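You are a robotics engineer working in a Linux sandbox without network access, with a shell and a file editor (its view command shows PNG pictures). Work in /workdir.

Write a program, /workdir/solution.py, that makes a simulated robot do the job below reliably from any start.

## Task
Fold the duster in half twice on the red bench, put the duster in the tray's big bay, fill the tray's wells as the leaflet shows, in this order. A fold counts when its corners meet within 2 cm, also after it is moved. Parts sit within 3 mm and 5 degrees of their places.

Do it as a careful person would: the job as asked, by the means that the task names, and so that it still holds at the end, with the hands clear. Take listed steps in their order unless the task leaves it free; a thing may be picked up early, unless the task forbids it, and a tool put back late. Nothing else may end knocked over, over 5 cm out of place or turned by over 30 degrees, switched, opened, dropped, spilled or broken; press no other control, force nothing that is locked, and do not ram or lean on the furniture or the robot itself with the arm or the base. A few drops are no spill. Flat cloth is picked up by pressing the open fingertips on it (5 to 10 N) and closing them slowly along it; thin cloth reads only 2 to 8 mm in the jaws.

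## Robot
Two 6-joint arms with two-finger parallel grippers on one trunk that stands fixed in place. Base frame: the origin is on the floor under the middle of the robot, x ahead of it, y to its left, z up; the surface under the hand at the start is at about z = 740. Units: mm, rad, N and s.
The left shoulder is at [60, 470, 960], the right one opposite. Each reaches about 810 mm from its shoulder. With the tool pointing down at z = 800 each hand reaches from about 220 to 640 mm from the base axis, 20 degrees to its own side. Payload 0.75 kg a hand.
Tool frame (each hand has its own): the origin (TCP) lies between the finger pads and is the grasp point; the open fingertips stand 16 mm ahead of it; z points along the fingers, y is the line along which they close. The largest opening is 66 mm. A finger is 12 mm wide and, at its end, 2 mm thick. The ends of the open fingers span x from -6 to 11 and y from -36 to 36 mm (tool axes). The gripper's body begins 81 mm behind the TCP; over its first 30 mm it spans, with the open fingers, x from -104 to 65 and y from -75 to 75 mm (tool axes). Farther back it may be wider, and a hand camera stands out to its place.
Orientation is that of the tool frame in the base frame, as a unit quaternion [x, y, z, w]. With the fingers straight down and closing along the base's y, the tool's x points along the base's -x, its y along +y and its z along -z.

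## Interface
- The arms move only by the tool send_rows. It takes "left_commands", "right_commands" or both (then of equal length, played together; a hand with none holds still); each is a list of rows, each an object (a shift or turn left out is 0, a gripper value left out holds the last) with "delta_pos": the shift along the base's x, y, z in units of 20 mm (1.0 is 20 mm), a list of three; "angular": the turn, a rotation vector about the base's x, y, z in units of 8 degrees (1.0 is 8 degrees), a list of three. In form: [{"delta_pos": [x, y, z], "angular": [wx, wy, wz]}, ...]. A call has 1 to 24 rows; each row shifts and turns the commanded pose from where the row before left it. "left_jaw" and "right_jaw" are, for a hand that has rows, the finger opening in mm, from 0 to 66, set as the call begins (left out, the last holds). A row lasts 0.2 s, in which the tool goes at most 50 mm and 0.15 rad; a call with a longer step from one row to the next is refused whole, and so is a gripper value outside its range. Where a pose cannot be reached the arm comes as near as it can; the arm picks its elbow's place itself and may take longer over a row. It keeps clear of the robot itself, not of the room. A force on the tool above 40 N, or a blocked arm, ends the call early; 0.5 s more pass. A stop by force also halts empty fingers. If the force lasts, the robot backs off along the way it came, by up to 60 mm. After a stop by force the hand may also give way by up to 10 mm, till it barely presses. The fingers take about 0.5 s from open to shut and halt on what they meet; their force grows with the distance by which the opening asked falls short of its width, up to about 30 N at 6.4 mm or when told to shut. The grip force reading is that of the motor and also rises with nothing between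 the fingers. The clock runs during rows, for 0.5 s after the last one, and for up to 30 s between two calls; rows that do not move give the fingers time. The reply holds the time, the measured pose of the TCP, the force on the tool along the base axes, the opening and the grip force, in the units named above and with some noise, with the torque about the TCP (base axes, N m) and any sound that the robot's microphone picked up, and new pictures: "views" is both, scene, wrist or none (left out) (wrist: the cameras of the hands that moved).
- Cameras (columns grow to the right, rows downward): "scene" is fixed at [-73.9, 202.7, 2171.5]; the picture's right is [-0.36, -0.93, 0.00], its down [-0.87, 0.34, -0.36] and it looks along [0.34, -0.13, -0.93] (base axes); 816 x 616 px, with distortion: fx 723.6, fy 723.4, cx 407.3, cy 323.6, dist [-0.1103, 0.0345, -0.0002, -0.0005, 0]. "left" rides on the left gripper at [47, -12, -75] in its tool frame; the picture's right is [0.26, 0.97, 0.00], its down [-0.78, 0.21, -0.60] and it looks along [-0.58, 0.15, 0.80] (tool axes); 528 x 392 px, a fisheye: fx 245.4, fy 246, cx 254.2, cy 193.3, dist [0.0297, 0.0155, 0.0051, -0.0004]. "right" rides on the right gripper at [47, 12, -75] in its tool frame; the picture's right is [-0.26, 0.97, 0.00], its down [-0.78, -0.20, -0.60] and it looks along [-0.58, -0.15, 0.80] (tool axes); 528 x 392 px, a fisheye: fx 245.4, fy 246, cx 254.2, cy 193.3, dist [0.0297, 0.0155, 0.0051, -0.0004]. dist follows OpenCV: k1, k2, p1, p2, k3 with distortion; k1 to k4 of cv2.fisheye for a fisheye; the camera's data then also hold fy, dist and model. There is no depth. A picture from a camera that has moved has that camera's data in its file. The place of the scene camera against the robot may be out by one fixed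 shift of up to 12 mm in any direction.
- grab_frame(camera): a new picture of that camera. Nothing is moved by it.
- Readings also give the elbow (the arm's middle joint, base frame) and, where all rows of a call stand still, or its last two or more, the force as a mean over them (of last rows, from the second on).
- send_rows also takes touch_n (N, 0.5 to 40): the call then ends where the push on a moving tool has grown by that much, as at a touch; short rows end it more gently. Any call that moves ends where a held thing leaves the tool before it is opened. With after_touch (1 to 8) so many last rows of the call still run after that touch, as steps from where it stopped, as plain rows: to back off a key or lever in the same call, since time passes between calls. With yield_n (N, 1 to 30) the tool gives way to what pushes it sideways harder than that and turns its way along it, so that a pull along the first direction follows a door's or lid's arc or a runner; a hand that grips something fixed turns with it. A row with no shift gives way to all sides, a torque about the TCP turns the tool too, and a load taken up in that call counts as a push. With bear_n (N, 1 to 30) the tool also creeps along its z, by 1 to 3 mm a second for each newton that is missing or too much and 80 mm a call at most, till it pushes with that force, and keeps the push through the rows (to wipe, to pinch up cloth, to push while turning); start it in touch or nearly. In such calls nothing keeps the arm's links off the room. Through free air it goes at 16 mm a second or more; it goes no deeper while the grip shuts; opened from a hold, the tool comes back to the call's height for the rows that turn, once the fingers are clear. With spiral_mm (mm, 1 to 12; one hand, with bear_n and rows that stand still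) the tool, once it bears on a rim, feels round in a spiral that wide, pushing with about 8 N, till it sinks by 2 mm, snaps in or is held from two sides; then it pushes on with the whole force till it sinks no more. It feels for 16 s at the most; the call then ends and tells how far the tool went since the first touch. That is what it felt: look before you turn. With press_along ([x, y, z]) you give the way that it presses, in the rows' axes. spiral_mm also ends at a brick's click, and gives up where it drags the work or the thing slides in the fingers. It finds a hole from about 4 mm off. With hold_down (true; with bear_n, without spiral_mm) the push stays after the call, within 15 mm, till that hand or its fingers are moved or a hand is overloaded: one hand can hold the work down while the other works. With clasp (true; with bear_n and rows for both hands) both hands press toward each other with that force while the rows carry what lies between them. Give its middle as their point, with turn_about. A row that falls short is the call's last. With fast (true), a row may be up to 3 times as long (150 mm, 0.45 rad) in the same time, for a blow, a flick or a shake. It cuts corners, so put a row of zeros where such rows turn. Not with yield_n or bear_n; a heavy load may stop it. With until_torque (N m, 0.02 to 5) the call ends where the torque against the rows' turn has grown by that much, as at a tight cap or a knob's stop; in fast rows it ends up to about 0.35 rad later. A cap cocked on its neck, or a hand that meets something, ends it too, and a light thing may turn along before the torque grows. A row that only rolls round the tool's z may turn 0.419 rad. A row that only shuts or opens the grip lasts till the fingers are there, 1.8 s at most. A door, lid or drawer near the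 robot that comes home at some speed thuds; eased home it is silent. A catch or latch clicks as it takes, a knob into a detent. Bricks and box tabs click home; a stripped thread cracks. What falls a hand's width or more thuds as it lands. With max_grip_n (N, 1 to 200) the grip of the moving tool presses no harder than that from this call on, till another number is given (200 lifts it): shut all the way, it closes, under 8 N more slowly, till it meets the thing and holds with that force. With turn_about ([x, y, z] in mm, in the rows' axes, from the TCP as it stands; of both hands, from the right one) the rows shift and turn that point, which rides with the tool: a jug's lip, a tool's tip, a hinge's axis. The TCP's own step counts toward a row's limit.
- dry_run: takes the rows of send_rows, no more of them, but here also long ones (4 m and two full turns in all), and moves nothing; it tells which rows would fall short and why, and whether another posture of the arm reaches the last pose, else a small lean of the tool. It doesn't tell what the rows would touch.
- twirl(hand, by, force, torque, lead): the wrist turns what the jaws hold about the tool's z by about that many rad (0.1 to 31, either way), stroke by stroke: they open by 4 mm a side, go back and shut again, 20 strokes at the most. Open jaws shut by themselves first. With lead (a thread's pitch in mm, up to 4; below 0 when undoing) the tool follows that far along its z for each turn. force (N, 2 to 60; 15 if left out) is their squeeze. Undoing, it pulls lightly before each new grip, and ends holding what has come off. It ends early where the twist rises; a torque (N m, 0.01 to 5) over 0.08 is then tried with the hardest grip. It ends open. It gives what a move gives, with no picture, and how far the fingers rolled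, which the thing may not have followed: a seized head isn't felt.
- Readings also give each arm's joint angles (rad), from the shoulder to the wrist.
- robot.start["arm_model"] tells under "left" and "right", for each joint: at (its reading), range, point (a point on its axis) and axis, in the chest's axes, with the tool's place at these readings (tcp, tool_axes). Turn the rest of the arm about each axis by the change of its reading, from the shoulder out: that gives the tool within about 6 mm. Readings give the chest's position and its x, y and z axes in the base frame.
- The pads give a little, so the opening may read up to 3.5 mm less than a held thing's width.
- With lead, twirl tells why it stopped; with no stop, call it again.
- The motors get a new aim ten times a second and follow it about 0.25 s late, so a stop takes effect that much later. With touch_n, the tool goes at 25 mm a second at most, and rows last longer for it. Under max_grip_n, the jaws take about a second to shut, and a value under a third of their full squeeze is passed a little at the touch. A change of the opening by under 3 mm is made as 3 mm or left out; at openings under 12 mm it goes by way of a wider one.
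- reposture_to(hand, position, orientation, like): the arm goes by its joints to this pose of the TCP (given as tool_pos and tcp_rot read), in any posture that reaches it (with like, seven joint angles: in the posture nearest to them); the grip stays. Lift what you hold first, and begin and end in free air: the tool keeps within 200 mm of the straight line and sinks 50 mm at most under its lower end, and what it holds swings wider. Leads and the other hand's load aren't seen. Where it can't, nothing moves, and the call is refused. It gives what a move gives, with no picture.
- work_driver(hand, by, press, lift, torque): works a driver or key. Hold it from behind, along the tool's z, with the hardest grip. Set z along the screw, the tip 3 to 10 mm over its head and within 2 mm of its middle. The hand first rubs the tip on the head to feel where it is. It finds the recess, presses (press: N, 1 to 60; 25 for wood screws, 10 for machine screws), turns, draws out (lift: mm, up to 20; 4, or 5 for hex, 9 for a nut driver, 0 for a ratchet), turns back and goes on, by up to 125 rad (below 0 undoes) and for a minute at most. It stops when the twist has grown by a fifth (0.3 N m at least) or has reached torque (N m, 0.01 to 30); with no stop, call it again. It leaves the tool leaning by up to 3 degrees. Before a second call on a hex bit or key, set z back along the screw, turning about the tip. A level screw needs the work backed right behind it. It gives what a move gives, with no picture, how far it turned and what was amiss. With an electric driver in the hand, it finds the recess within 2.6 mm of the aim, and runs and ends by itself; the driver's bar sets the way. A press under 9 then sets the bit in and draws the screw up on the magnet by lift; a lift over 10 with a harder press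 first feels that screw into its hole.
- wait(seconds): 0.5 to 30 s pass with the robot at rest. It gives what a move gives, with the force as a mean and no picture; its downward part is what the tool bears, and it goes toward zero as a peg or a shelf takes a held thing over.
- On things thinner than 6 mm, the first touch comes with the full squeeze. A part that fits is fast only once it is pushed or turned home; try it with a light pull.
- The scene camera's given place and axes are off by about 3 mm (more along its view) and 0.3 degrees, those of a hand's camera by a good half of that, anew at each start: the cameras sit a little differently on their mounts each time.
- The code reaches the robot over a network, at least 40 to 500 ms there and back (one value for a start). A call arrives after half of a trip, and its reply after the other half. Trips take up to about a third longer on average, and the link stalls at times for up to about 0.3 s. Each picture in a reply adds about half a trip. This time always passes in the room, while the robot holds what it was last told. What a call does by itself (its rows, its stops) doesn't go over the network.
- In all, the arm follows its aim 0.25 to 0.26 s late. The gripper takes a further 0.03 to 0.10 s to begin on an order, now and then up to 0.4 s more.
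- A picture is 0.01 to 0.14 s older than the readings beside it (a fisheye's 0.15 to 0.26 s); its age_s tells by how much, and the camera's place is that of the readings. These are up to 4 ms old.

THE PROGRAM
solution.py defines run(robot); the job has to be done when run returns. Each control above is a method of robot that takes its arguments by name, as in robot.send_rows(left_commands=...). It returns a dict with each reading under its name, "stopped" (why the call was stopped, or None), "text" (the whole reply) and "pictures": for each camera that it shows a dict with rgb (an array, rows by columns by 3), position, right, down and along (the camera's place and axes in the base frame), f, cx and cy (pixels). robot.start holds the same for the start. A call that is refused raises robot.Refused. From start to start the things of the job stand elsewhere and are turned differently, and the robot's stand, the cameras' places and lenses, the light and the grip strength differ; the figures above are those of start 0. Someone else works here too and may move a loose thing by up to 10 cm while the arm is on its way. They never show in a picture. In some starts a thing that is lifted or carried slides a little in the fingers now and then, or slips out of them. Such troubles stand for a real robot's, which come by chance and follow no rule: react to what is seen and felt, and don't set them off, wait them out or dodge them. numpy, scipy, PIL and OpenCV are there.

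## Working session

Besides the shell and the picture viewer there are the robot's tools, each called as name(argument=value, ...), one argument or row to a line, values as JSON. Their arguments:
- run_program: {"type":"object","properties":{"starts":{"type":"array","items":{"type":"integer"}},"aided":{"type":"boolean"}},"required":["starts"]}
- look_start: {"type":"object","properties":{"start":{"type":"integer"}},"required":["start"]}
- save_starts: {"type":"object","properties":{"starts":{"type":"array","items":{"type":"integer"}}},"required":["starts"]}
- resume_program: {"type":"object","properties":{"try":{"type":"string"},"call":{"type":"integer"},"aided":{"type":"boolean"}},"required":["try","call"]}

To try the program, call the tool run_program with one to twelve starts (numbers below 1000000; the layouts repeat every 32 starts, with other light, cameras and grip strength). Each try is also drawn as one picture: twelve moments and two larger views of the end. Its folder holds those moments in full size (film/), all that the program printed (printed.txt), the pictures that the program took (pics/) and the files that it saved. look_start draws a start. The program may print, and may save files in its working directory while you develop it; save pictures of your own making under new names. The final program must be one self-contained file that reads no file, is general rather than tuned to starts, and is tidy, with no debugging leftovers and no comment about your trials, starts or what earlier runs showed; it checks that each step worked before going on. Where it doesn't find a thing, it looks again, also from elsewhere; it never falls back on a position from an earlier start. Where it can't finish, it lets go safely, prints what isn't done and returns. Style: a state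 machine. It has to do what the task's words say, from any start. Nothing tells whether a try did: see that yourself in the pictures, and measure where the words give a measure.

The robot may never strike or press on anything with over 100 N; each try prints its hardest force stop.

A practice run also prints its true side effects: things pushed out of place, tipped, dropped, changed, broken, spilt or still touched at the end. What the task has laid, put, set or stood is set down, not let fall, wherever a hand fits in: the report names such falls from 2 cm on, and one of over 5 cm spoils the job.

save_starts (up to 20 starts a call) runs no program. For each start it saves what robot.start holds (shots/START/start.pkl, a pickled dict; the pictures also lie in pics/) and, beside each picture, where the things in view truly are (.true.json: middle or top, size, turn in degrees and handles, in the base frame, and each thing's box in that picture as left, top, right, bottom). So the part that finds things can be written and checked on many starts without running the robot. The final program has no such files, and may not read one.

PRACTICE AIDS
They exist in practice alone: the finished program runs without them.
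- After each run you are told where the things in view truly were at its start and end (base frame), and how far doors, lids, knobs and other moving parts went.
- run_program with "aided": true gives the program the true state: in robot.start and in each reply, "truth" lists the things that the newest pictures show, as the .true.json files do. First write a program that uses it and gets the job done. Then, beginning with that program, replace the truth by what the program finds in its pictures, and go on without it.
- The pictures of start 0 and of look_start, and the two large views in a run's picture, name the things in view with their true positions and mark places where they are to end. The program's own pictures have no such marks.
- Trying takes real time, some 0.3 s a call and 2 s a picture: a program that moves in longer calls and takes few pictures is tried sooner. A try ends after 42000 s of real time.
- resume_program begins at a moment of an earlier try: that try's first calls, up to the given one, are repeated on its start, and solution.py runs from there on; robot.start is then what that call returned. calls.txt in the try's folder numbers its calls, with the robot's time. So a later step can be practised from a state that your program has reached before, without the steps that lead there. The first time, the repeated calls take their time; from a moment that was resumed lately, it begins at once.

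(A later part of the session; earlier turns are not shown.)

View /workdir/tmp/m0.png

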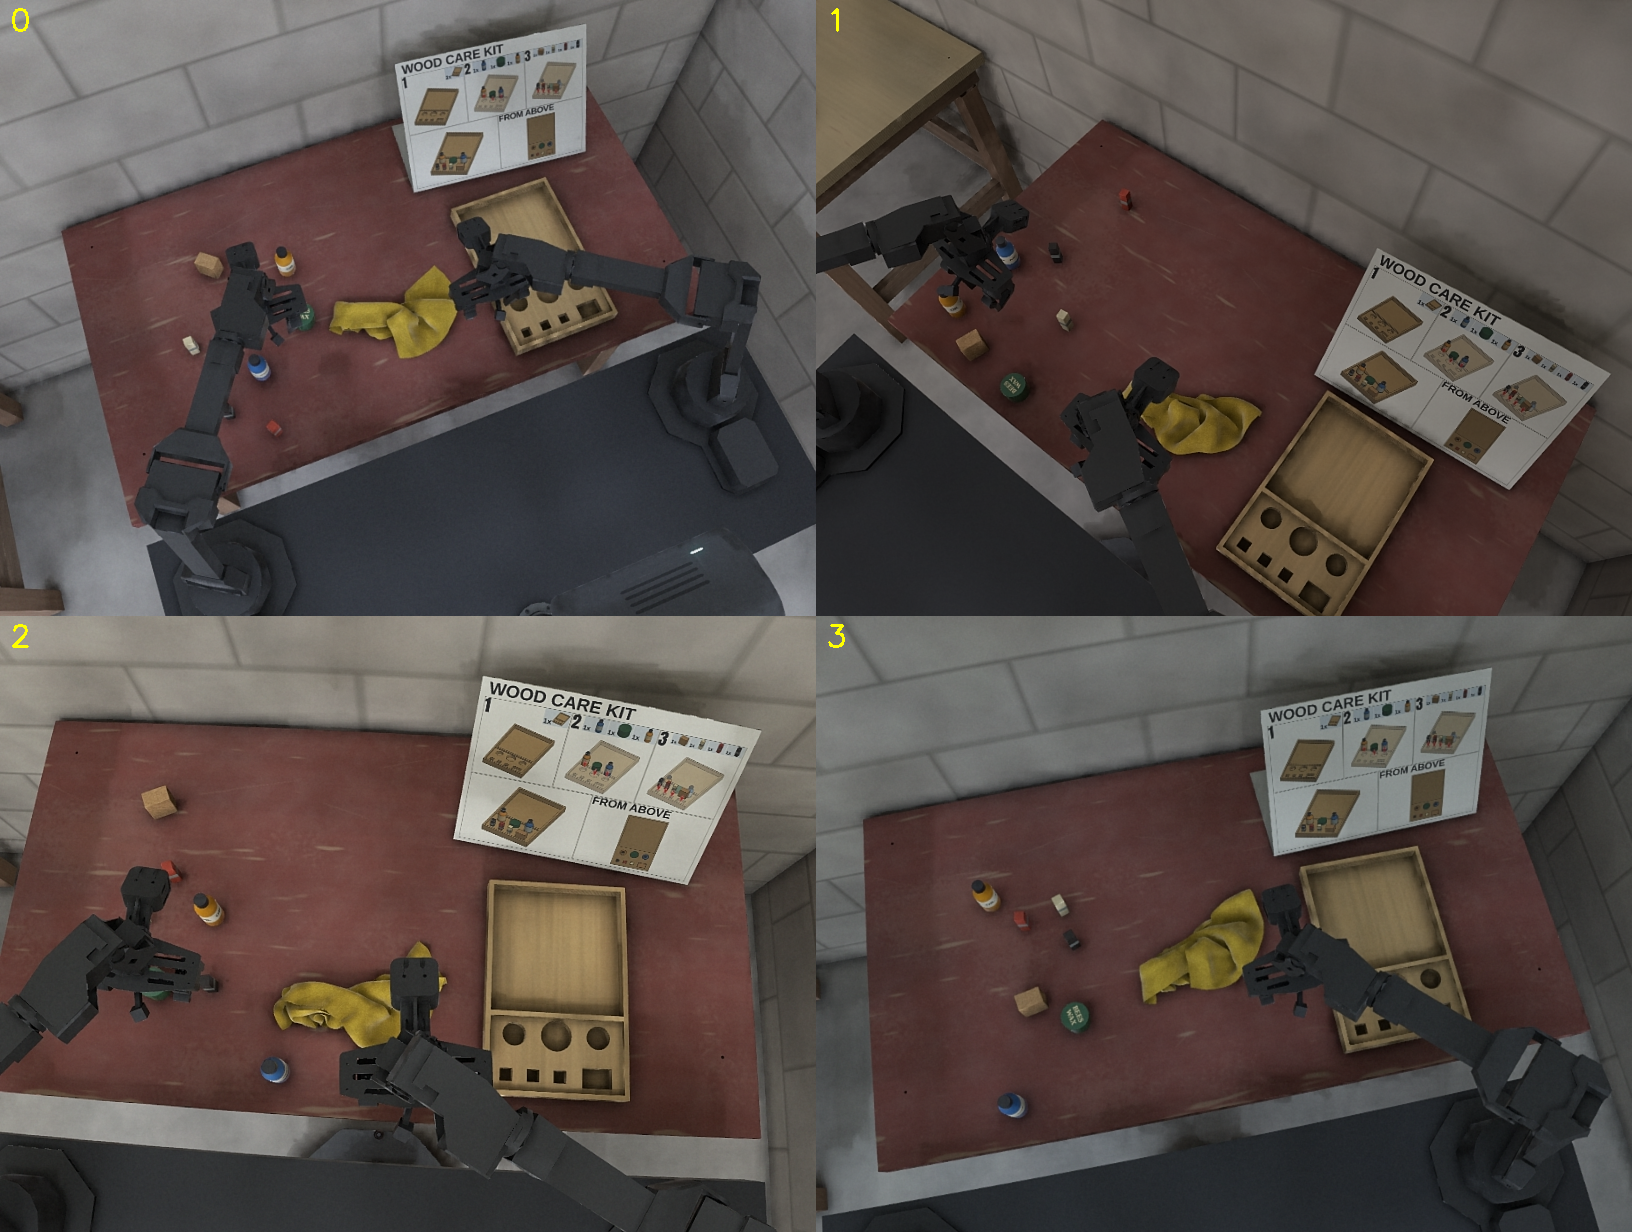

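View /workdir/tmp/m1.png

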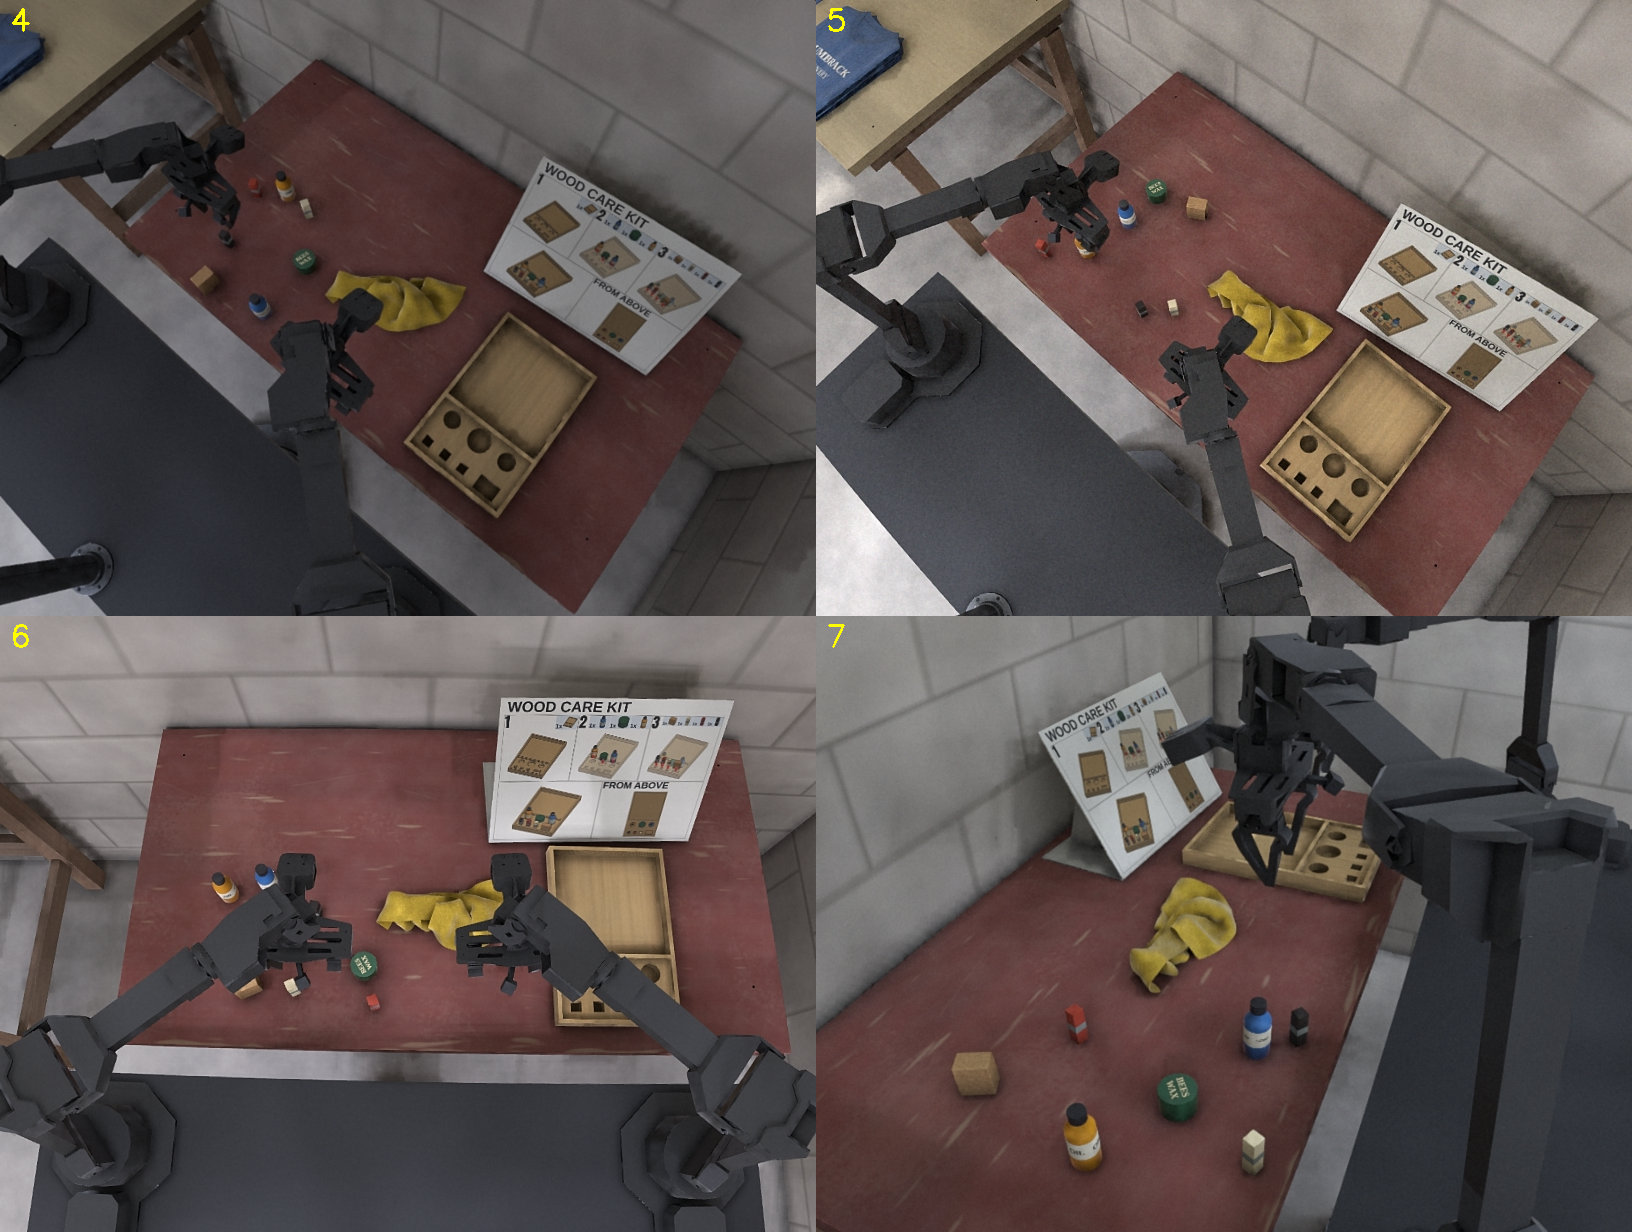

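View /workdir/tmp/m2.png

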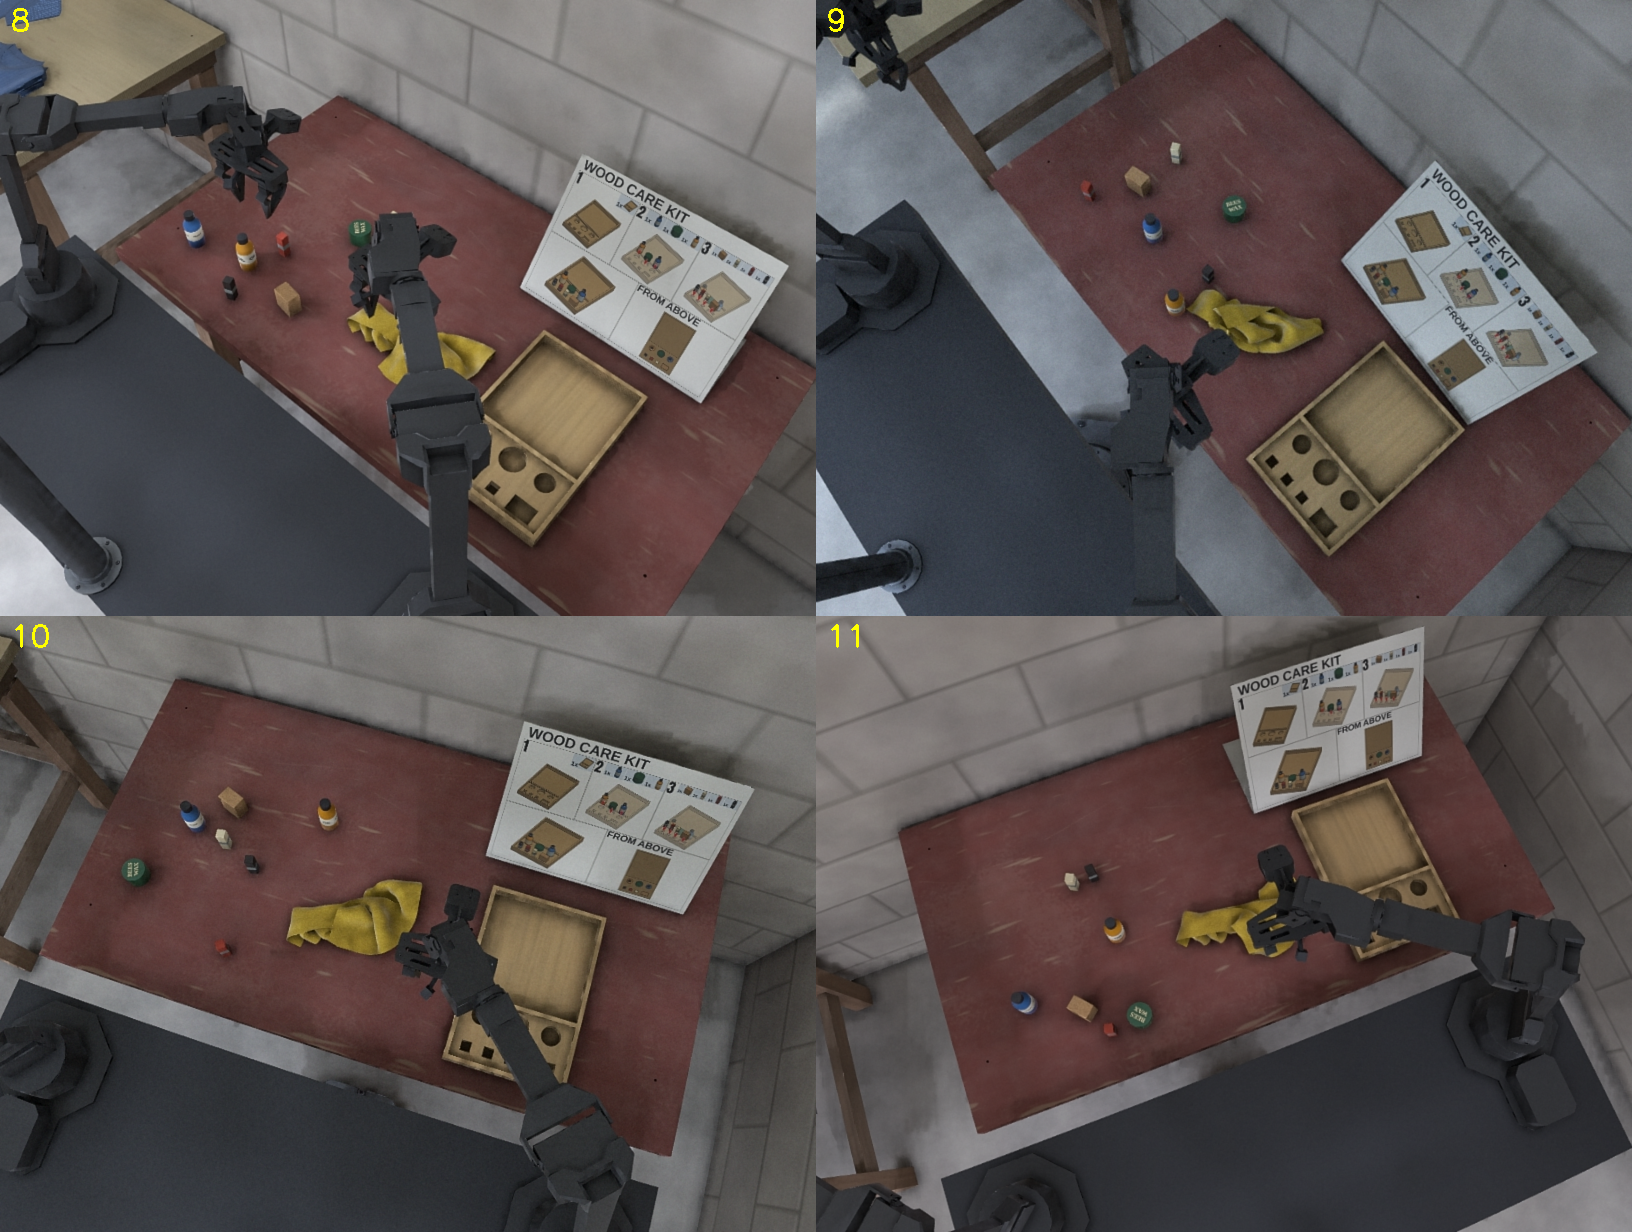

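View /workdir/tmp/m3.png

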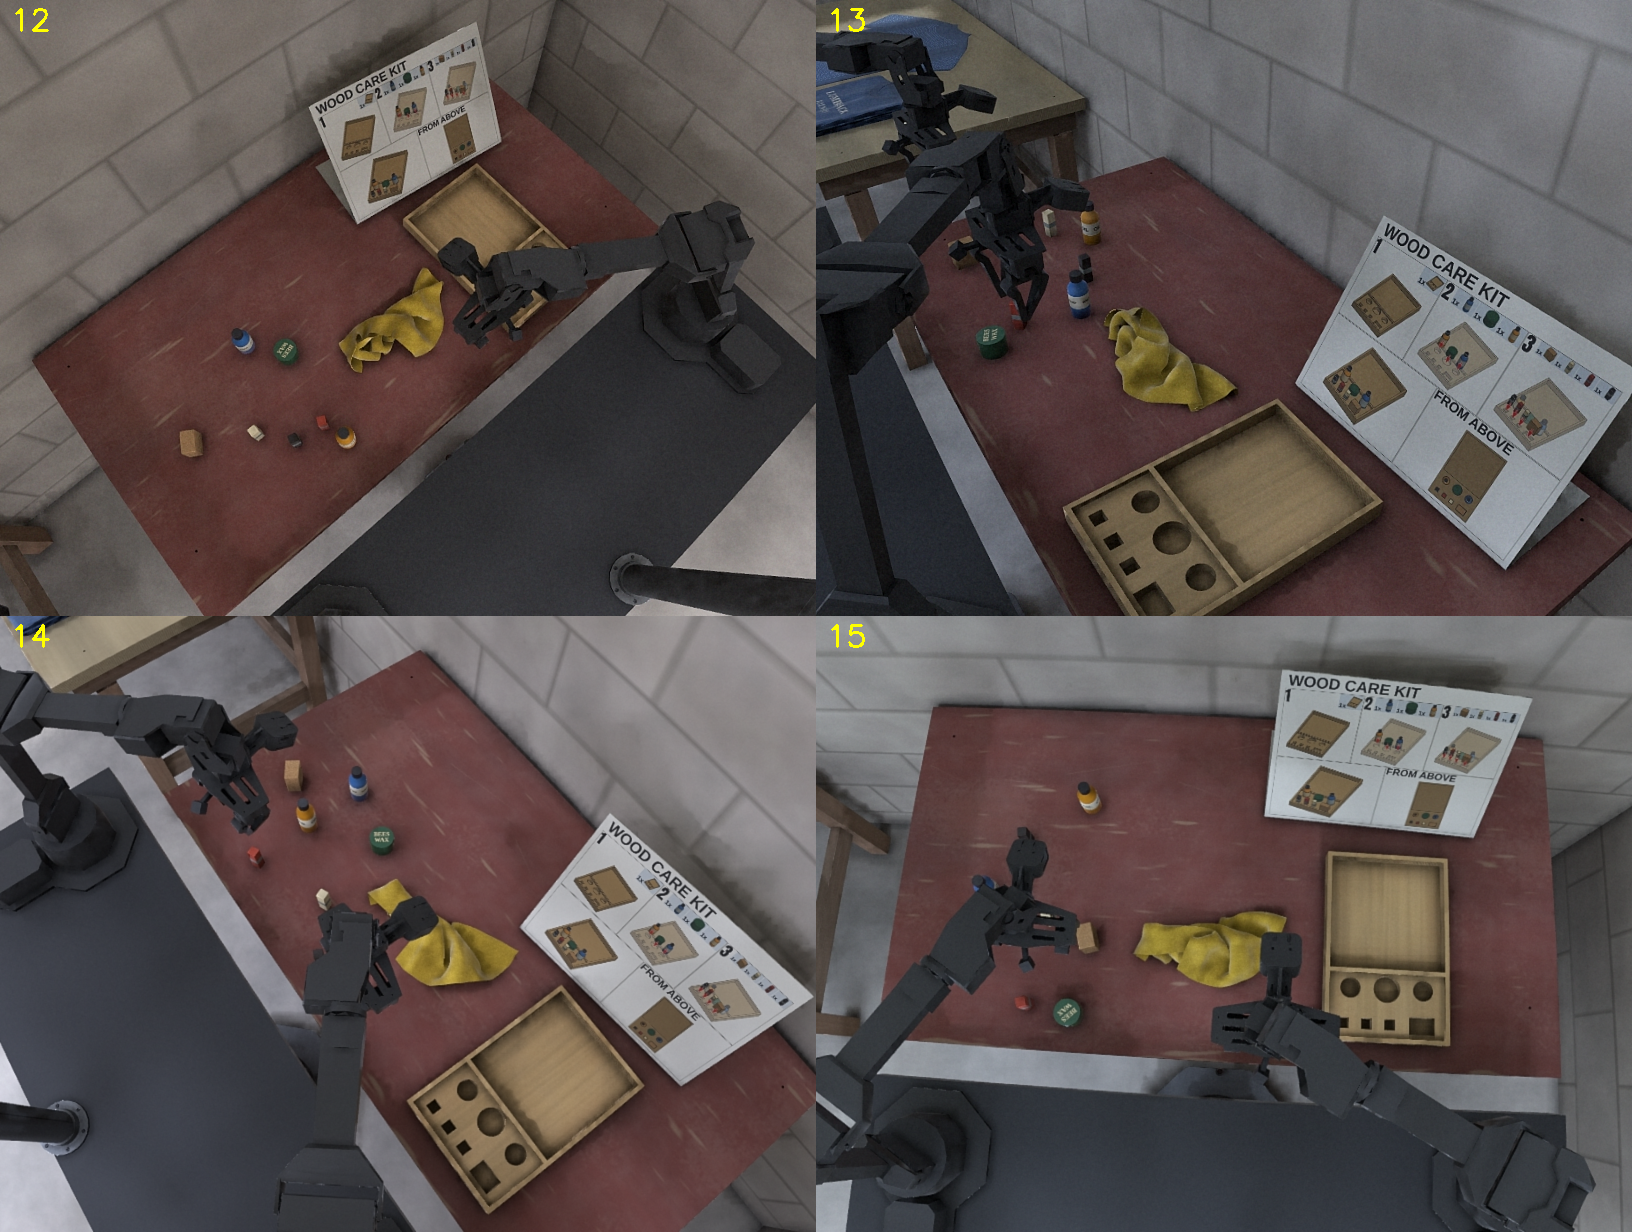

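```bash
cd /workdir; python3 -c "
import pickle,json,numpy as np
for s in range(16):
    d=pickle.load(open(f'shots/{s}/start.pkl','rb'))
    p=d['pictures']['scene']
    print(s,'cam',p['position'],p['along'],p['f'],p['rgb'].shape,'L',d['left_tool_pos'],'R',d['right_tool_pos'],d['chest position'])
    T={}
    for c in ['scene','left','right']:
        for t in json.load(open(f'shots/{s}/pics/000_{c}.true.json'))['things']: T[t['name']]=t
    for n,t in T.items():
        if n=='duster': print('   ',n,t['centre'],t['own_corners'],t['top_z'],t['lies_open'])
        elif n in('red bench','wooden kit tray') or s<2: print('   ',n,t.get('centre',t.get('top')),t['size'],t['yaw'])
    print('    ',[ (n.split()[0],[int(x) for x in t['centre'][:2]]) for n,t in T.items() if n not in ('duster','red bench','wooden kit tray') and 'centre' in t])
"
```

```text
0 cam [ -73.9  202.7 2171.5] [ 0.3388 -0.1314 -0.9316] 723.6 (616, 816, 3) L [413.0, 260.2, 1007.5] R [333.6, -117.8, 985.4] [-0.1, -0.0, 959.9]
    duster [460.0, 19.0, 753.0] [[466.0, 135.0, 741.0], [474.0, 25.0, 741.0], [545.0, -109.0, 741.0], [373.0, 38.0, 741.0]] 782.0 0.3
    red bench [590.0, 0.0, 740.0] [1280.0, 680.0] -90.0
    oil bottle [653.0, 193.0, 785.0] [36.0, 36.0, 90.0] -113.0
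    beeswax tin [526.0, 196.0, 758.0] [50.0, 50.0, 36.0] -110.0
    soap bottle [447.0, 315.0, 785.0] [36.0, 36.0, 90.0] -22.0
    black filler stick [384.0, 401.0, 768.0] [18.0, 18.0, 56.0] -100.0
    red filler stick [318.0, 324.0, 768.0] [18.0, 18.0, 56.0] 31.0
    cream filler stick [546.0, 432.0, 768.0] [18.0, 18.0, 56.0] 94.0
    cork rubber [712.0, 349.0, 765.0] [46.0, 30.0, 50.0] 48.0
    wooden kit tray [468.0, -305.0, 756.0] [232.0, 356.0, 32.0] -90.0
     [('oil', [653, 193]), ('beeswax', [526, 196]), ('soap', [447, 315]), ('black', [384, 401]), ('red', [318, 324]), ('cream', [546, 432]), ('cork', [712, 349])]
1 cam [ 198.8 -277.4 1895.3] [ 0.3635  0.2651 -0.8931] 623.7 (616, 816, 3) L [365.0, 332.2, 1000.6] R [287.1, -38.7, 1036.0] [0.1, -0.1, 960.0]
    duster [446.0, 19.0, 756.0] [[381.0, 109.0, 741.0], [427.0, 23.0, 740.0], [535.0, -111.0, 741.0], [404.0, 47.0, 755.0]] 788.0 0.25
    red bench [590.0, 0.0, 740.0] [1280.0, 680.0] -90.0
    tray's big bay [531.0, -305.0, 748.0] [212.0, 210.0] -90.0
    oil bottle [349.0, 535.0, 785.0] [36.0, 36.0, 90.0] -66.0
    beeswax tin [296.0, 302.0, 758.0] [50.0, 50.0, 36.0] 84.0
    soap bottle [503.0, 524.0, 785.0] [36.0, 36.0, 90.0] -138.0
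    black filler stick [569.0, 447.0, 768.0] [18.0, 18.0, 56.0] 129.0
    red filler stick [766.0, 416.0, 768.0] [18.0, 18.0, 56.0] 10.0
    cream filler stick [461.0, 318.0, 768.0] [18.0, 18.0, 56.0] -81.0
    cork rubber [309.0, 435.0, 765.0] [46.0, 30.0, 50.0] -19.0
    wooden kit tray [468.0, -305.0, 756.0] [232.0, 356.0, 32.0] -90.0
     [('oil', [349, 535]), ('beeswax', [296, 302]), ('soap', [503, 524]), ('black', [569, 447]), ('red', [766, 416]), ('cream', [461, 318]), ('cork', [309, 435])]
2 cam [ 227.4  -75.  1871.4] [ 0.2646  0.0168 -0.9642] 688.6 (616, 816, 3) L [388.5, 257.6, 999.3] R [278.6, -80.4, 1083.2] [0.2, 0.0, 960.0]
    duster [424.0, 24.0, 756.0] [[374.0, 139.0, 741.0], [428.0, 52.0, 741.0], [540.0, -75.0, 741.0], [369.0, -31.0, 741.0]] 789.0 0.28
    red bench [590.0, 0.0, 740.0] [1280.0, 680.0] -90.0
    wooden kit tray [468.0, -305.0, 756.0] [232.0, 356.0, 32.0] -90.0
     [('oil', [562, 277]), ('beeswax', [434, 355]), ('soap', [307, 137]), ('black', [438, 263]), ('red', [629, 354]), ('cream', [547, 397]), ('cork', [761, 399])]
3 cam [ 105.7  -40.6 2032.6] [ 0.319  -0.0615 -0.9458] 735.6 (616, 816, 3) L [327.4, 714.0, 965.6] R [368.5, -197.1, 990.7] [0.0, -0.1, 960.0]
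    duster [518.0, -63.0, 756.0] [[445.0, 23.0, 741.0], [501.0, -57.0, 740.0], [627.0, -187.0, 741.0], [463.0, -45.0, 743.0]] 792.0 0.27
    red bench [590.0, -100.0, 740.0] [1280.0, 680.0] -90.0
    wooden kit tray [468.0, -405.0, 756.0] [232.0, 356.0, 32.0] -90.0
     [('oil', [700, 301]), ('beeswax', [442, 166]), ('soap', [307, 291]), ('black', [586, 153]), ('red', [641, 239]), ('cream', [658, 166]), ('cork', [484, 240])]
4 cam [ 254.4 -363.8 1849.4] [ 0.2538  0.2046 -0.9454] 530.3 (616, 816, 3) L [427.0, 227.2, 992.3] R [310.6, -170.4, 1074.2] [0.1, 0.1, 960.2]
    duster [565.0, -54.0, 757.0] [[480.0, 28.0, 741.0], [552.0, -52.0, 741.0], [697.0, -179.0, 741.0], [504.0, -21.0, 755.0]] 788.0 0.28
    red bench [640.0, -100.0, 740.0] [1280.0, 680.0] -90.0
    wooden kit tray [518.0, -405.0, 756.0] [232.0, 356.0, 32.0] -90.0
     [('oil', [621, 299]), ('beeswax', [512, 137]), ('soap', [367, 132]), ('black', [439, 316]), ('red', [578, 360]), ('cream', [612, 224]), ('cork', [336, 281])]
5 cam [ 228.3 -187.2 1910. ] [ 0.2372  0.2091 -0.9487] 546.8 (616, 816, 3) L [414.6, 321.0, 1014.1] R [351.2, -39.6, 981.5] [-0.1, -0.1, 959.9]
    duster [592.0, 29.0, 756.0] [[552.0, 136.0, 741.0], [588.0, 42.0, 741.0], [671.0, -122.0, 741.0], [517.0, 56.0, 741.0]] 784.0 0.3
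    red bench [640.0, 0.0, 740.0] [1280.0, 680.0] -90.0
    wooden kit tray [518.0, -305.0, 756.0] [232.0, 356.0, 32.0] -90.0
     [('oil', [447, 431]), ('beeswax', [666, 414]), ('soap', [567, 413]), ('black', [423, 226]), ('red', [379, 504]), ('cream', [472, 175]), ('cork', [694, 305])]
6 cam [ 106.1  -12.8 1882.1] [ 0.299   0.006  -0.9542] 609.8 (616, 816, 3) L [328.5, 131.3, 1027.0] R [323.3, -145.5, 1051.5] [-0.1, 0.1, 959.9]
    duster [509.0, -80.0, 757.0] [[474.0, 30.0, 741.0], [503.0, -68.0, 741.0], [572.0, -231.0, 741.0], [477.0, -55.0, 748.0]] 789.0 0.26
    red bench [590.0, -100.0, 740.0] [1280.0, 680.0] -90.0
    wooden kit tray [468.0, -405.0, 756.0] [232.0, 356.0, 32.0] -90.0
     [('oil', [542, 347]), ('beeswax', [394, 71]), ('soap', [561, 267]), ('black', [503, 169]), ('red', [324, 51]), ('cream', [348, 201]), ('cork', [352, 289])]
7 cam [ 142.   721.  1424.1] [ 0.3045 -0.7361 -0.6045] 669.3 (616, 816, 3) L [325.7, 139.5, 1059.0] R [371.4, -191.6, 1017.3] [0.2, 0.1, 959.9]
    duster [546.0, -59.0, 755.0] [[518.0, 62.0, 741.0], [527.0, -48.0, 741.0], [599.0, -209.0, 741.0], [496.0, -30.0, 741.0]] 786.0 0.28
    red bench [590.0, -100.0, 740.0] [1280.0, 680.0] -90.0
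    wooden kit tray [468.0, -405.0, 756.0] [232.0, 356.0, 32.0] -90.0
     [('oil', [466, 359]), ('beeswax', [400, 249]), ('soap', [343, 121]), ('black', [297, 83]), ('red', [578, 194]), ('cream', [284, 295]), ('cork', [652, 320])]
8 cam [-189.3 -614.5 1980.8] [ 0.4496  0.3845 -0.8063] 770.0 (616, 816, 3) L [363.7, 206.7, 1040.1] R [330.1, -129.7, 1028.2] [0.1, 0.1, 960.4]
    duster [464.0, -52.0, 754.0] [[415.0, 53.0, 741.0], [449.0, -40.0, 741.0], [539.0, -192.0, 741.0], [389.0, -39.0, 741.0]] 780.0 0.3
    red bench [590.0, -50.0, 740.0] [1280.0, 680.0] -90.0
    wooden kit tray [468.0, -355.0, 756.0] [232.0, 356.0, 32.0] -90.0
     [('oil', [400, 338]), ('beeswax', [608, 210]), ('soap', [370, 473]), ('black', [321, 300]), ('red', [473, 304]), ('cream', [670, 167]), ('cork', [379, 192])]
9 cam [ 305.4 -261.7 1926. ] [ 0.1777  0.2111 -0.9612] 599.4 (616, 816, 3) L [314.9, 728.0, 997.2] R [332.1, -121.5, 1043.1] [0.2, 0.1, 959.9]
    duster [566.0, -36.0, 757.0] [[491.0, 70.0, 743.0], [550.0, 9.0, 741.0], [670.0, -139.0, 741.0], [524.0, -24.0, 776.0]] 799.0 0.21
    red bench [690.0, -50.0, 740.0] [1280.0, 680.0] -90.0
    wooden kit tray [568.0, -355.0, 756.0] [232.0, 356.0, 32.0] -90.0
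     [('oil', [477, 84]), ('beeswax', [706, 173]), ('soap', [541, 240]), ('black', [568, 92]), ('red', [491, 404]), ('cream', [694, 355]), ('cork', [588, 355])]
10 cam [ 132.2 -178.6 2000.2] [ 0.2745  0.0861 -0.9577] 661.4 (616, 816, 3) L [290.3, 752.2, 1053.2] R [390.8, -147.7, 954.0] [-0.0, -0.1, 960.1]
    duster [499.0, 65.0, 754.0] [[416.0, 141.0, 741.0], [467.0, 45.0, 741.0], [614.0, -48.0, 741.0], [439.0, 87.0, 763.0]] 781.0 0.28
    red bench [590.0, 0.0, 740.0] [1280.0, 680.0] -90.0
    wooden kit tray [468.0, -305.0, 756.0] [232.0, 356.0, 32.0] -90.0
     [('oil', [689, 176]), ('beeswax', [459, 516]), ('soap', [603, 443]), ('black', [543, 288]), ('red', [363, 277]), ('cream', [579, 365]), ('cork', [664, 379])]
11 cam [  99.4   90.3 2049.7] [ 0.2568 -0.0996 -0.9613] 644.2 (616, 816, 3) L [331.9, 713.0, 1049.5] R [330.0, -127.5, 1014.8] [-0.0, 0.0, 959.9]
    duster [461.0, -91.0, 758.0] [[450.0, 31.0, 741.0], [466.0, -70.0, 740.0], [528.0, -226.0, 741.0], [384.0, -91.0, 741.0]] 784.0 0.29
    red bench [590.0, -100.0, 740.0] [1280.0, 680.0] -90.0
    wooden kit tray [468.0, -405.0, 756.0] [232.0, 356.0, 32.0] -90.0
     [('oil', [527, 158]), ('beeswax', [344, 168]), ('soap', [449, 376]), ('black', [667, 164]), ('red', [337, 231]), ('cream', [663, 209]), ('cork', [398, 271])]
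12 cam [ 124.3  260.7 1998.3] [ 0.2557 -0.2242 -0.9404] 609.9 (616, 816, 3) L [292.2, 750.9, 1044.2] R [282.0, -66.8, 1056.0] [0.1, -0.1, 959.9]
    duster [470.0, -4.0, 755.0] [[437.0, 109.0, 741.0], [472.0, 14.0, 740.0], [531.0, -150.0, 741.0], [388.0, 0.0, 740.0]] 793.0 0.27
    red bench [590.0, 0.0, 740.0] [1280.0, 680.0] -90.0
    wooden kit tray [468.0, -305.0, 756.0] [232.0, 356.0, 32.0] -90.0
     [('oil', [346, 223]), ('beeswax', [572, 203]), ('soap', [645, 260]), ('black', [409, 304]), ('red', [400, 239]), ('cream', [473, 355]), ('cork', [543, 469])]
13 cam [ 152.5 -868.6 1571.4] [ 0.4328  0.6342 -0.6407] 724.2 (616, 816, 3) L [320.9, 151.0, 1034.5] R [328.1, -132.1, 1007.1] [-0.1, 0.1, 960.1]
    duster [554.0, -74.0, 752.0] [[519.0, 46.0, 743.0], [553.0, -48.0, 740.0], [617.0, -225.0, 741.0], [488.0, -77.0, 741.0]] 787.0 0.28
    red bench [590.0, -100.0, 740.0] [1280.0, 680.0] -90.0
    wooden kit tray [468.0, -405.0, 756.0] [232.0, 356.0, 32.0] -90.0
     [('oil', [626, 306]), ('beeswax', [334, 95]), ('soap', [503, 103]), ('black', [556, 188]), ('red', [397, 130]), ('cream', [565, 376]), ('cork', [381, 378])]
14 cam [ 228.7 -371.1 1869.9] [ 0.1985  0.2752 -0.9407] 608.8 (616, 816, 3) L [313.8, 164.9, 1084.8] R [330.1, -128.4, 1011.7] [0.0, 0.0, 959.9]
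    duster [515.0, -49.0, 753.0] [[457.0, 64.0, 741.0], [518.0, -9.0, 746.0], [634.0, -186.0, 741.0], [431.0, -58.0, 741.0]] 786.0 0.31
    red bench [590.0, -100.0, 740.0] [1280.0, 680.0] -90.0
    wooden kit tray [468.0, -405.0, 756.0] [232.0, 356.0, 32.0] -90.0
     [('oil', [456, 288]), ('beeswax', [553, 159]), ('soap', [585, 289]), ('black', [312, 20]), ('red', [324, 274]), ('cream', [384, 115]), ('cork', [490, 398])]
15 cam [ 237.8   -3.3 1898.8] [ 0.1982  0.0108 -0.9801] 619.9 (616, 816, 3) L [407.9, 277.8, 984.1] R [280.2, -74.3, 1069.3] [0.0, 0.1, 960.1]
    duster [456.0, 40.0, 757.0] [[419.0, 146.0, 741.0], [447.0, 49.0, 741.0], [510.0, -114.0, 741.0], [407.0, 86.0, 743.0]] 791.0 0.27
    red bench [590.0, 0.0, 740.0] [1280.0, 680.0] -90.0
    wooden kit tray [468.0, -305.0, 756.0] [232.0, 356.0, 32.0] -90.0
     [('oil', [726, 278]), ('beeswax', [312, 276]), ('soap', [534, 452]), ('black', [645, 395]), ('red', [324, 357]), ('cream', [486, 330]), ('cork', [452, 254])]
```

save_starts(
  starts=[16,17,18,19,20,21,22,23,24,25,26,27,28,29,30,31],
)

```text
shots/16: start.pkl, pics/000_scene.true.json, pics/000_right.true.json, pics/000_left.true.json
shots/17: start.pkl, pics/000_scene.true.json, pics/000_right.true.json, pics/000_left.true.json
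shots/18: start.pkl, pics/000_scene.true.json, pics/000_right.true.json, pics/000_left.true.json
shots/19: start.pkl, pics/000_scene.true.json, pics/000_right.true.json, pics/000_left.true.json
shots/20: start.pkl, pics/000_scene.true.json, pics/000_right.true.json, pics/000_left.true.json
shots/21: start.pkl, pics/000_scene.true.json, pics/000_right.true.json, pics/000_left.true.json
shots/22: start.pkl, pics/000_scene.true.json, pics/000_right.true.json, pics/000_left.true.json
shots/23: start.pkl, pics/000_scene.true.json, pics/000_right.true.json, pics/000_left.true.json
shots/24: start.pkl, pics/000_scene.true.json, pics/000_right.true.json, pics/000_left.true.json
shots/25: start.pkl, pics/000_scene.true.json, pics/000_right.true.json, pics/000_left.true.json
shots/26: start.pkl, pics/000_scene.true.json, pics/000_right.true.json, pics/000_left.true.json
shots/27: start.pkl, pics/000_scene.true.json, pics/000_right.true.json, pics/000_left.true.json
shots/28: start.pkl, pics/000_scene.true.json, pics/000_right.true.json, pics/000_left.true.json
shots/29: start.pkl, pics/000_scene.true.json, pics/000_right.true.json, pics/000_left.true.json
shots/30: start.pkl, pics/000_scene.true.json, pics/000_right.true.json, pics/000_left.true.json
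shots/31: start.pkl, pics/000_scene.true.json, pics/000_right.true.json, pics/000_left.true.json
```

```bash
cd /workdir; python3 -c "
import pickle,json,numpy as np
for s in range(16,32):
    d=pickle.load(open(f'shots/{s}/start.pkl','rb'))
    p=d['pictures']['scene']
    T={}
    for c in ['scene','left','right']:
        for t in json.load(open(f'shots/{s}/pics/000_{c}.true.json'))['things']: T[t['name']]=t
    print(s,'cam',p['position'].round(),round(p['f']),'bench',T['red bench']['top'][:2],'tray',T['wooden kit tray']['centre'][:2],T['wooden kit tray']['yaw'],'dus',[[int(v) for v in c] for c in T['duster']['own_corners']], [n for n in T if n.split()[0] not in ('oil','beeswax','soap','black','red','cream','cork','duster','wooden')])
"
python3 -c "
import pickle,numpy as np,cv2
d=pickle.load(open('/workdir/shots/13/start.pkl','rb'))
a=d['pictures']['scene']['rgb'][200:580,470:816,::-1]
d=pickle.load(open('/workdir/shots/2/start.pkl','rb'))
b=d['pictures']['scene']['rgb'][50:280,440:786,::-1]
cv2.imwrite('/workdir/tmp/a.png',cv2.resize(b,None,fx=4,fy=4,interpolation=cv2.INTER_CUBIC))
"
```

```text
16 cam [-103.   -9. 2211.] 770 bench [590.0, 0.0] tray [468.0, -305.0] -90.0 dus [[452, 119, 741], [517, 40, 740], [660, -94, 741], [448, 34, 741]] ["tray's big bay"]
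17 cam [ 226.  -81. 1886.] 590 bench [590.0, -150.0] tray [468.0, -455.0] -90.0 dus [[458, -2, 741], [503, -95, 741], [600, -250, 741], [422, -106, 741]] ["tray's big bay"]
18 cam [  10.  604. 1823.] 496 bench [640.0, -50.0] tray [518.0, -355.0] -90.0 dus [[486, 87, 741], [523, -11, 741], [608, -186, 741], [490, 13, 743]] ["tray's big bay"]
19 cam [ 204. -309. 1944.] 583 bench [590.0, -100.0] tray [468.0, -405.0] -90.0 dus [[499, 5, 741], [537, -79, 741], [556, -251, 741], [450, -110, 741]] ["tray's big bay"]
20 cam [ 116.  183. 2012.] 566 bench [590.0, 0.0] tray [468.0, -305.0] -90.0 dus [[459, 164, 741], [482, 65, 741], [529, -130, 741], [409, 46, 741]] ["tray's big bay"]
21 cam [ 186.  -31. 2076.] 720 bench [640.0, -50.0] tray [518.0, -355.0] -90.0 dus [[571, 30, 741], [616, -45, 741], [713, -195, 741], [572, -4, 768]] ["tray's big bay"]
22 cam [-166. -669. 1857.] 770 bench [590.0, 50.0] tray [468.0, -255.0] -90.0 dus [[482, 208, 742], [515, 98, 741], [614, -60, 741], [429, 93, 741]] ["tray's big bay"]
23 cam [ 228.  248. 1995.] 604 bench [640.0, 0.0] tray [518.0, -305.0] -90.0 dus [[571, 133, 741], [582, 24, 740], [630, -106, 768], [572, 85, 772]] ["tray's big bay"]
24 cam [ 279. -846. 1530.] 688 bench [590.0, 0.0] tray [468.0, -305.0] -90.0 dus [[377, 108, 741], [442, 40, 741], [514, -133, 741], [383, 34, 747]] ["tray's big bay"]
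25 cam [ 246. -227. 1885.] 587 bench [590.0, -50.0] tray [468.0, -355.0] -90.0 dus [[461, 49, 741], [498, -47, 741], [620, -174, 741], [464, -51, 741]] ["tray's big bay"]
26 cam [ -56. -142. 2205.] 770 bench [590.0, 0.0] tray [468.0, -305.0] -90.0 dus [[454, 121, 741], [462, 9, 741], [518, -122, 744], [423, 57, 741]] ["tray's big bay"]
27 cam [ 166. -287. 1840.] 555 bench [590.0, -100.0] tray [468.0, -405.0] -90.0 dus [[356, 73, 775], [451, -32, 740], [603, -102, 741], [399, -21, 756]] ["tray's big bay"]
28 cam [ 160.   99. 1983.] 610 bench [590.0, 0.0] tray [468.0, -305.0] -90.0 dus [[400, 124, 741], [429, 31, 740], [490, -133, 741], [380, 40, 741]] ["tray's big bay"]
29 cam [  29. -204. 1893.] 545 bench [590.0, -100.0] tray [468.0, -405.0] -90.0 dus [[359, -1, 741], [446, -57, 741], [582, -114, 741], [406, -152, 740]] ["tray's big bay"]
30 cam [-109. 1026. 2225.] 770 bench [590.0, 0.0] tray [468.0, -305.0] -90.0 dus [[464, 106, 741], [529, 43, 741], [633, -99, 741], [447, -16, 741]] []
31 cam [ 213.  -69. 1864.] 688 bench [590.0, 0.0] tray [468.0, -305.0] -90.0 dus [[525, 192, 741], [533, 78, 740], [546, -70, 741], [521, 134, 769]] ["tray's big bay"]
```

View /workdir/tmp/a.png

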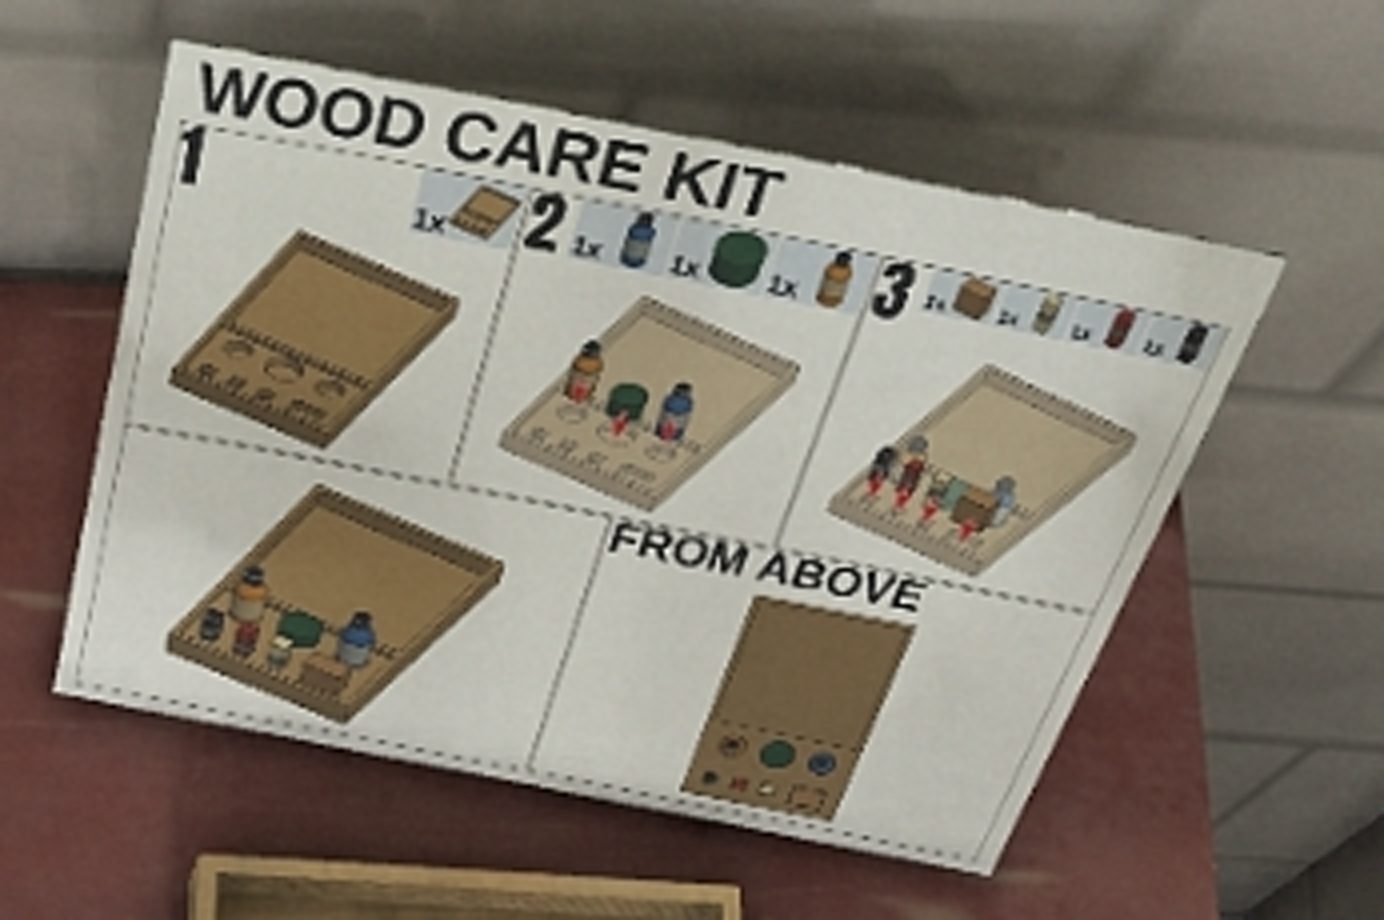

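```bash
cd /workdir; mkdir -p dev; cat > dev/lib.py <<'E'
import pickle,json,numpy as np,cv2
def load(s):
    d=pickle.load(open(f'/workdir/shots/{s}/start.pkl','rb'))
    T={}
    for c in ['left','right','scene']:
        for t in json.load(open(f'/workdir/shots/{s}/pics/000_{c}.true.json'))['things']: T[t['name']]=t
    return d,T
def loadpic(path):
    p=json.load(open(path[:-4]+'.json')); p['rgb']=cv2.imread(path)[:,:,::-1].copy(); return p
class Cam:
    def __init__(s,p):
        s.p=np.array(p['position'],float); R=np.array([p['right'],p['down'],p['along']],float).T
        u,_,v=np.linalg.svd(R); s.R=u@v
        s.f=np.array([p['f'],p.get('fy',p['f'])]); s.c=np.array([p['cx'],p['cy']]); s.d=np.array(p['dist'],float); s.fish=p['model']=='fisheye'; s.rgb=p['rgb']
        s.K=np.array([[s.f[0],0,s.c[0]],[0,s.f[1],s.c[1]],[0,0,1]])
    def proj(s,P):
        P=np.asarray(P,float); q=(P-s.p)@s.R
        if s.fish:
            r=np.hypot(q[...,0],q[...,1])+1e-9; t=np.arctan2(r,q[...,2]); t2=t*t
            td=t*(1+t2*(s.d[0]+t2*(s.d[1]+t2*(s.d[2]+t2*s.d[3]))))
            return q[...,:2]*(td/r)[...,None]*s.f+s.c
        x=q[...,0]/q[...,2]; y=q[...,1]/q[...,2]; r2=x*x+y*y; k1,k2,p1,p2,k3=s.d
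        g=1+r2*(k1+r2*(k2+r2*k3))
        return np.stack([x*g+2*p1*x*y+p2*(r2+2*x*x),y*g+p1*(r2+2*y*y)+2*p2*x*y],-1)*s.f+s.c
    def rays(s,uv):
        uv=np.asarray(uv,float); sh=uv.shape[:-1]; a=uv.reshape(-1,1,2)
        n=(cv2.fisheye.undistortPoints(a,s.K,s.d) if s.fish else cv2.undistortPoints(a,s.K,s.d)).reshape(-1,2)
        r=np.c_[n,np.ones(len(n))]; r/=np.linalg.norm(r,axis=1)[:,None]
        return (r@s.R.T).reshape(sh+(3,))
    def hit(s,uv,z):
        r=s.rays(uv); return s.p+r*((z-s.p[2])/r[...,2])[...,None]
    def plane(s,o,u,v,w,h,interp=cv2.INTER_CUBIC):
        P=np.asarray(o,float)+np.arange(w)[None,:,None]*np.asarray(u,float)+np.arange(h)[:,None,None]*np.asarray(v,float)
        m=s.proj(P).astype(np.float32)
        return cv2.remap(s.rgb,m[...,0],m[...,1],interp)
    def top(s,x0,x1,y0,y1,z,res=1.):
        return s.plane([x1,y1,z],[0,-res,0],[-res,0,0],int((y1-y0)/res),int((x1-x0)/res))
def save(n,rgb): cv2.imwrite('/workdir/tmp/'+n,np.ascontiguousarray(rgb[:,:,::-1]) if rgb.ndim==3 else rgb)
def grid(ims,n):
    ims=list(ims)
    while len(ims)%n: ims.append(np.zeros_like(ims[0]))
    return np.vstack([np.hstack(ims[i:i+n]) for i in range(0,len(ims),n)])
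def label(im,t):
    im=np.ascontiguousarray(im); cv2.putText(im,str(t),(3,14),0,.5,(0,255,255),1); return im
E
cd dev; python3 -c "
from lib import *
# leaflet corners TL,TR,BR,BL
obs={0:[(395,65),(586,24),(585,152),(414,192)],2:[(483,60),(761,114),(688,268),(453,223)],13:[(568,216),(830,383),(689,569),(480,383)],4:[(543,156),(741,273),(646,374),(484,270)],7:[(222,114),(350,56),None,(308,263)]}
obs[13][1]=None
C=[]
for k in range(4):
    A=np.zeros((3,3));b=np.zeros(3)
    for s,o in obs.items():
        if o[k] is None: continue
        d,T=load(s);c=Cam(d['pictures']['scene']);r=c.rays(np.array(o[k]));p=c.p-np.array(T['red bench']['top'])
        M=np.eye(3)-np.outer(r,r);A+=M;b+=M@p
    C.append(np.linalg.solve(A,b));print(C[-1].round())
ims=[]
for s in range(32):
    d,T=load(s);c=Cam(d['pictures']['scene']);o=np.array(T['red bench']['top'])
    im=c.plane(o+C[0],(C[1]-C[0])/800,(C[3]-C[0])/600,800,600)
    ims.append(label(np.hstack([im[410:580,110:320],im[410:580,510:680]]),s))
save('a.png',grid(ims,4))
"
```

```text
[ 282. -121.  275.]
[ 234. -519.  299.]
[ 121. -543.    1.]
[ 140. -116.   -0.]
```

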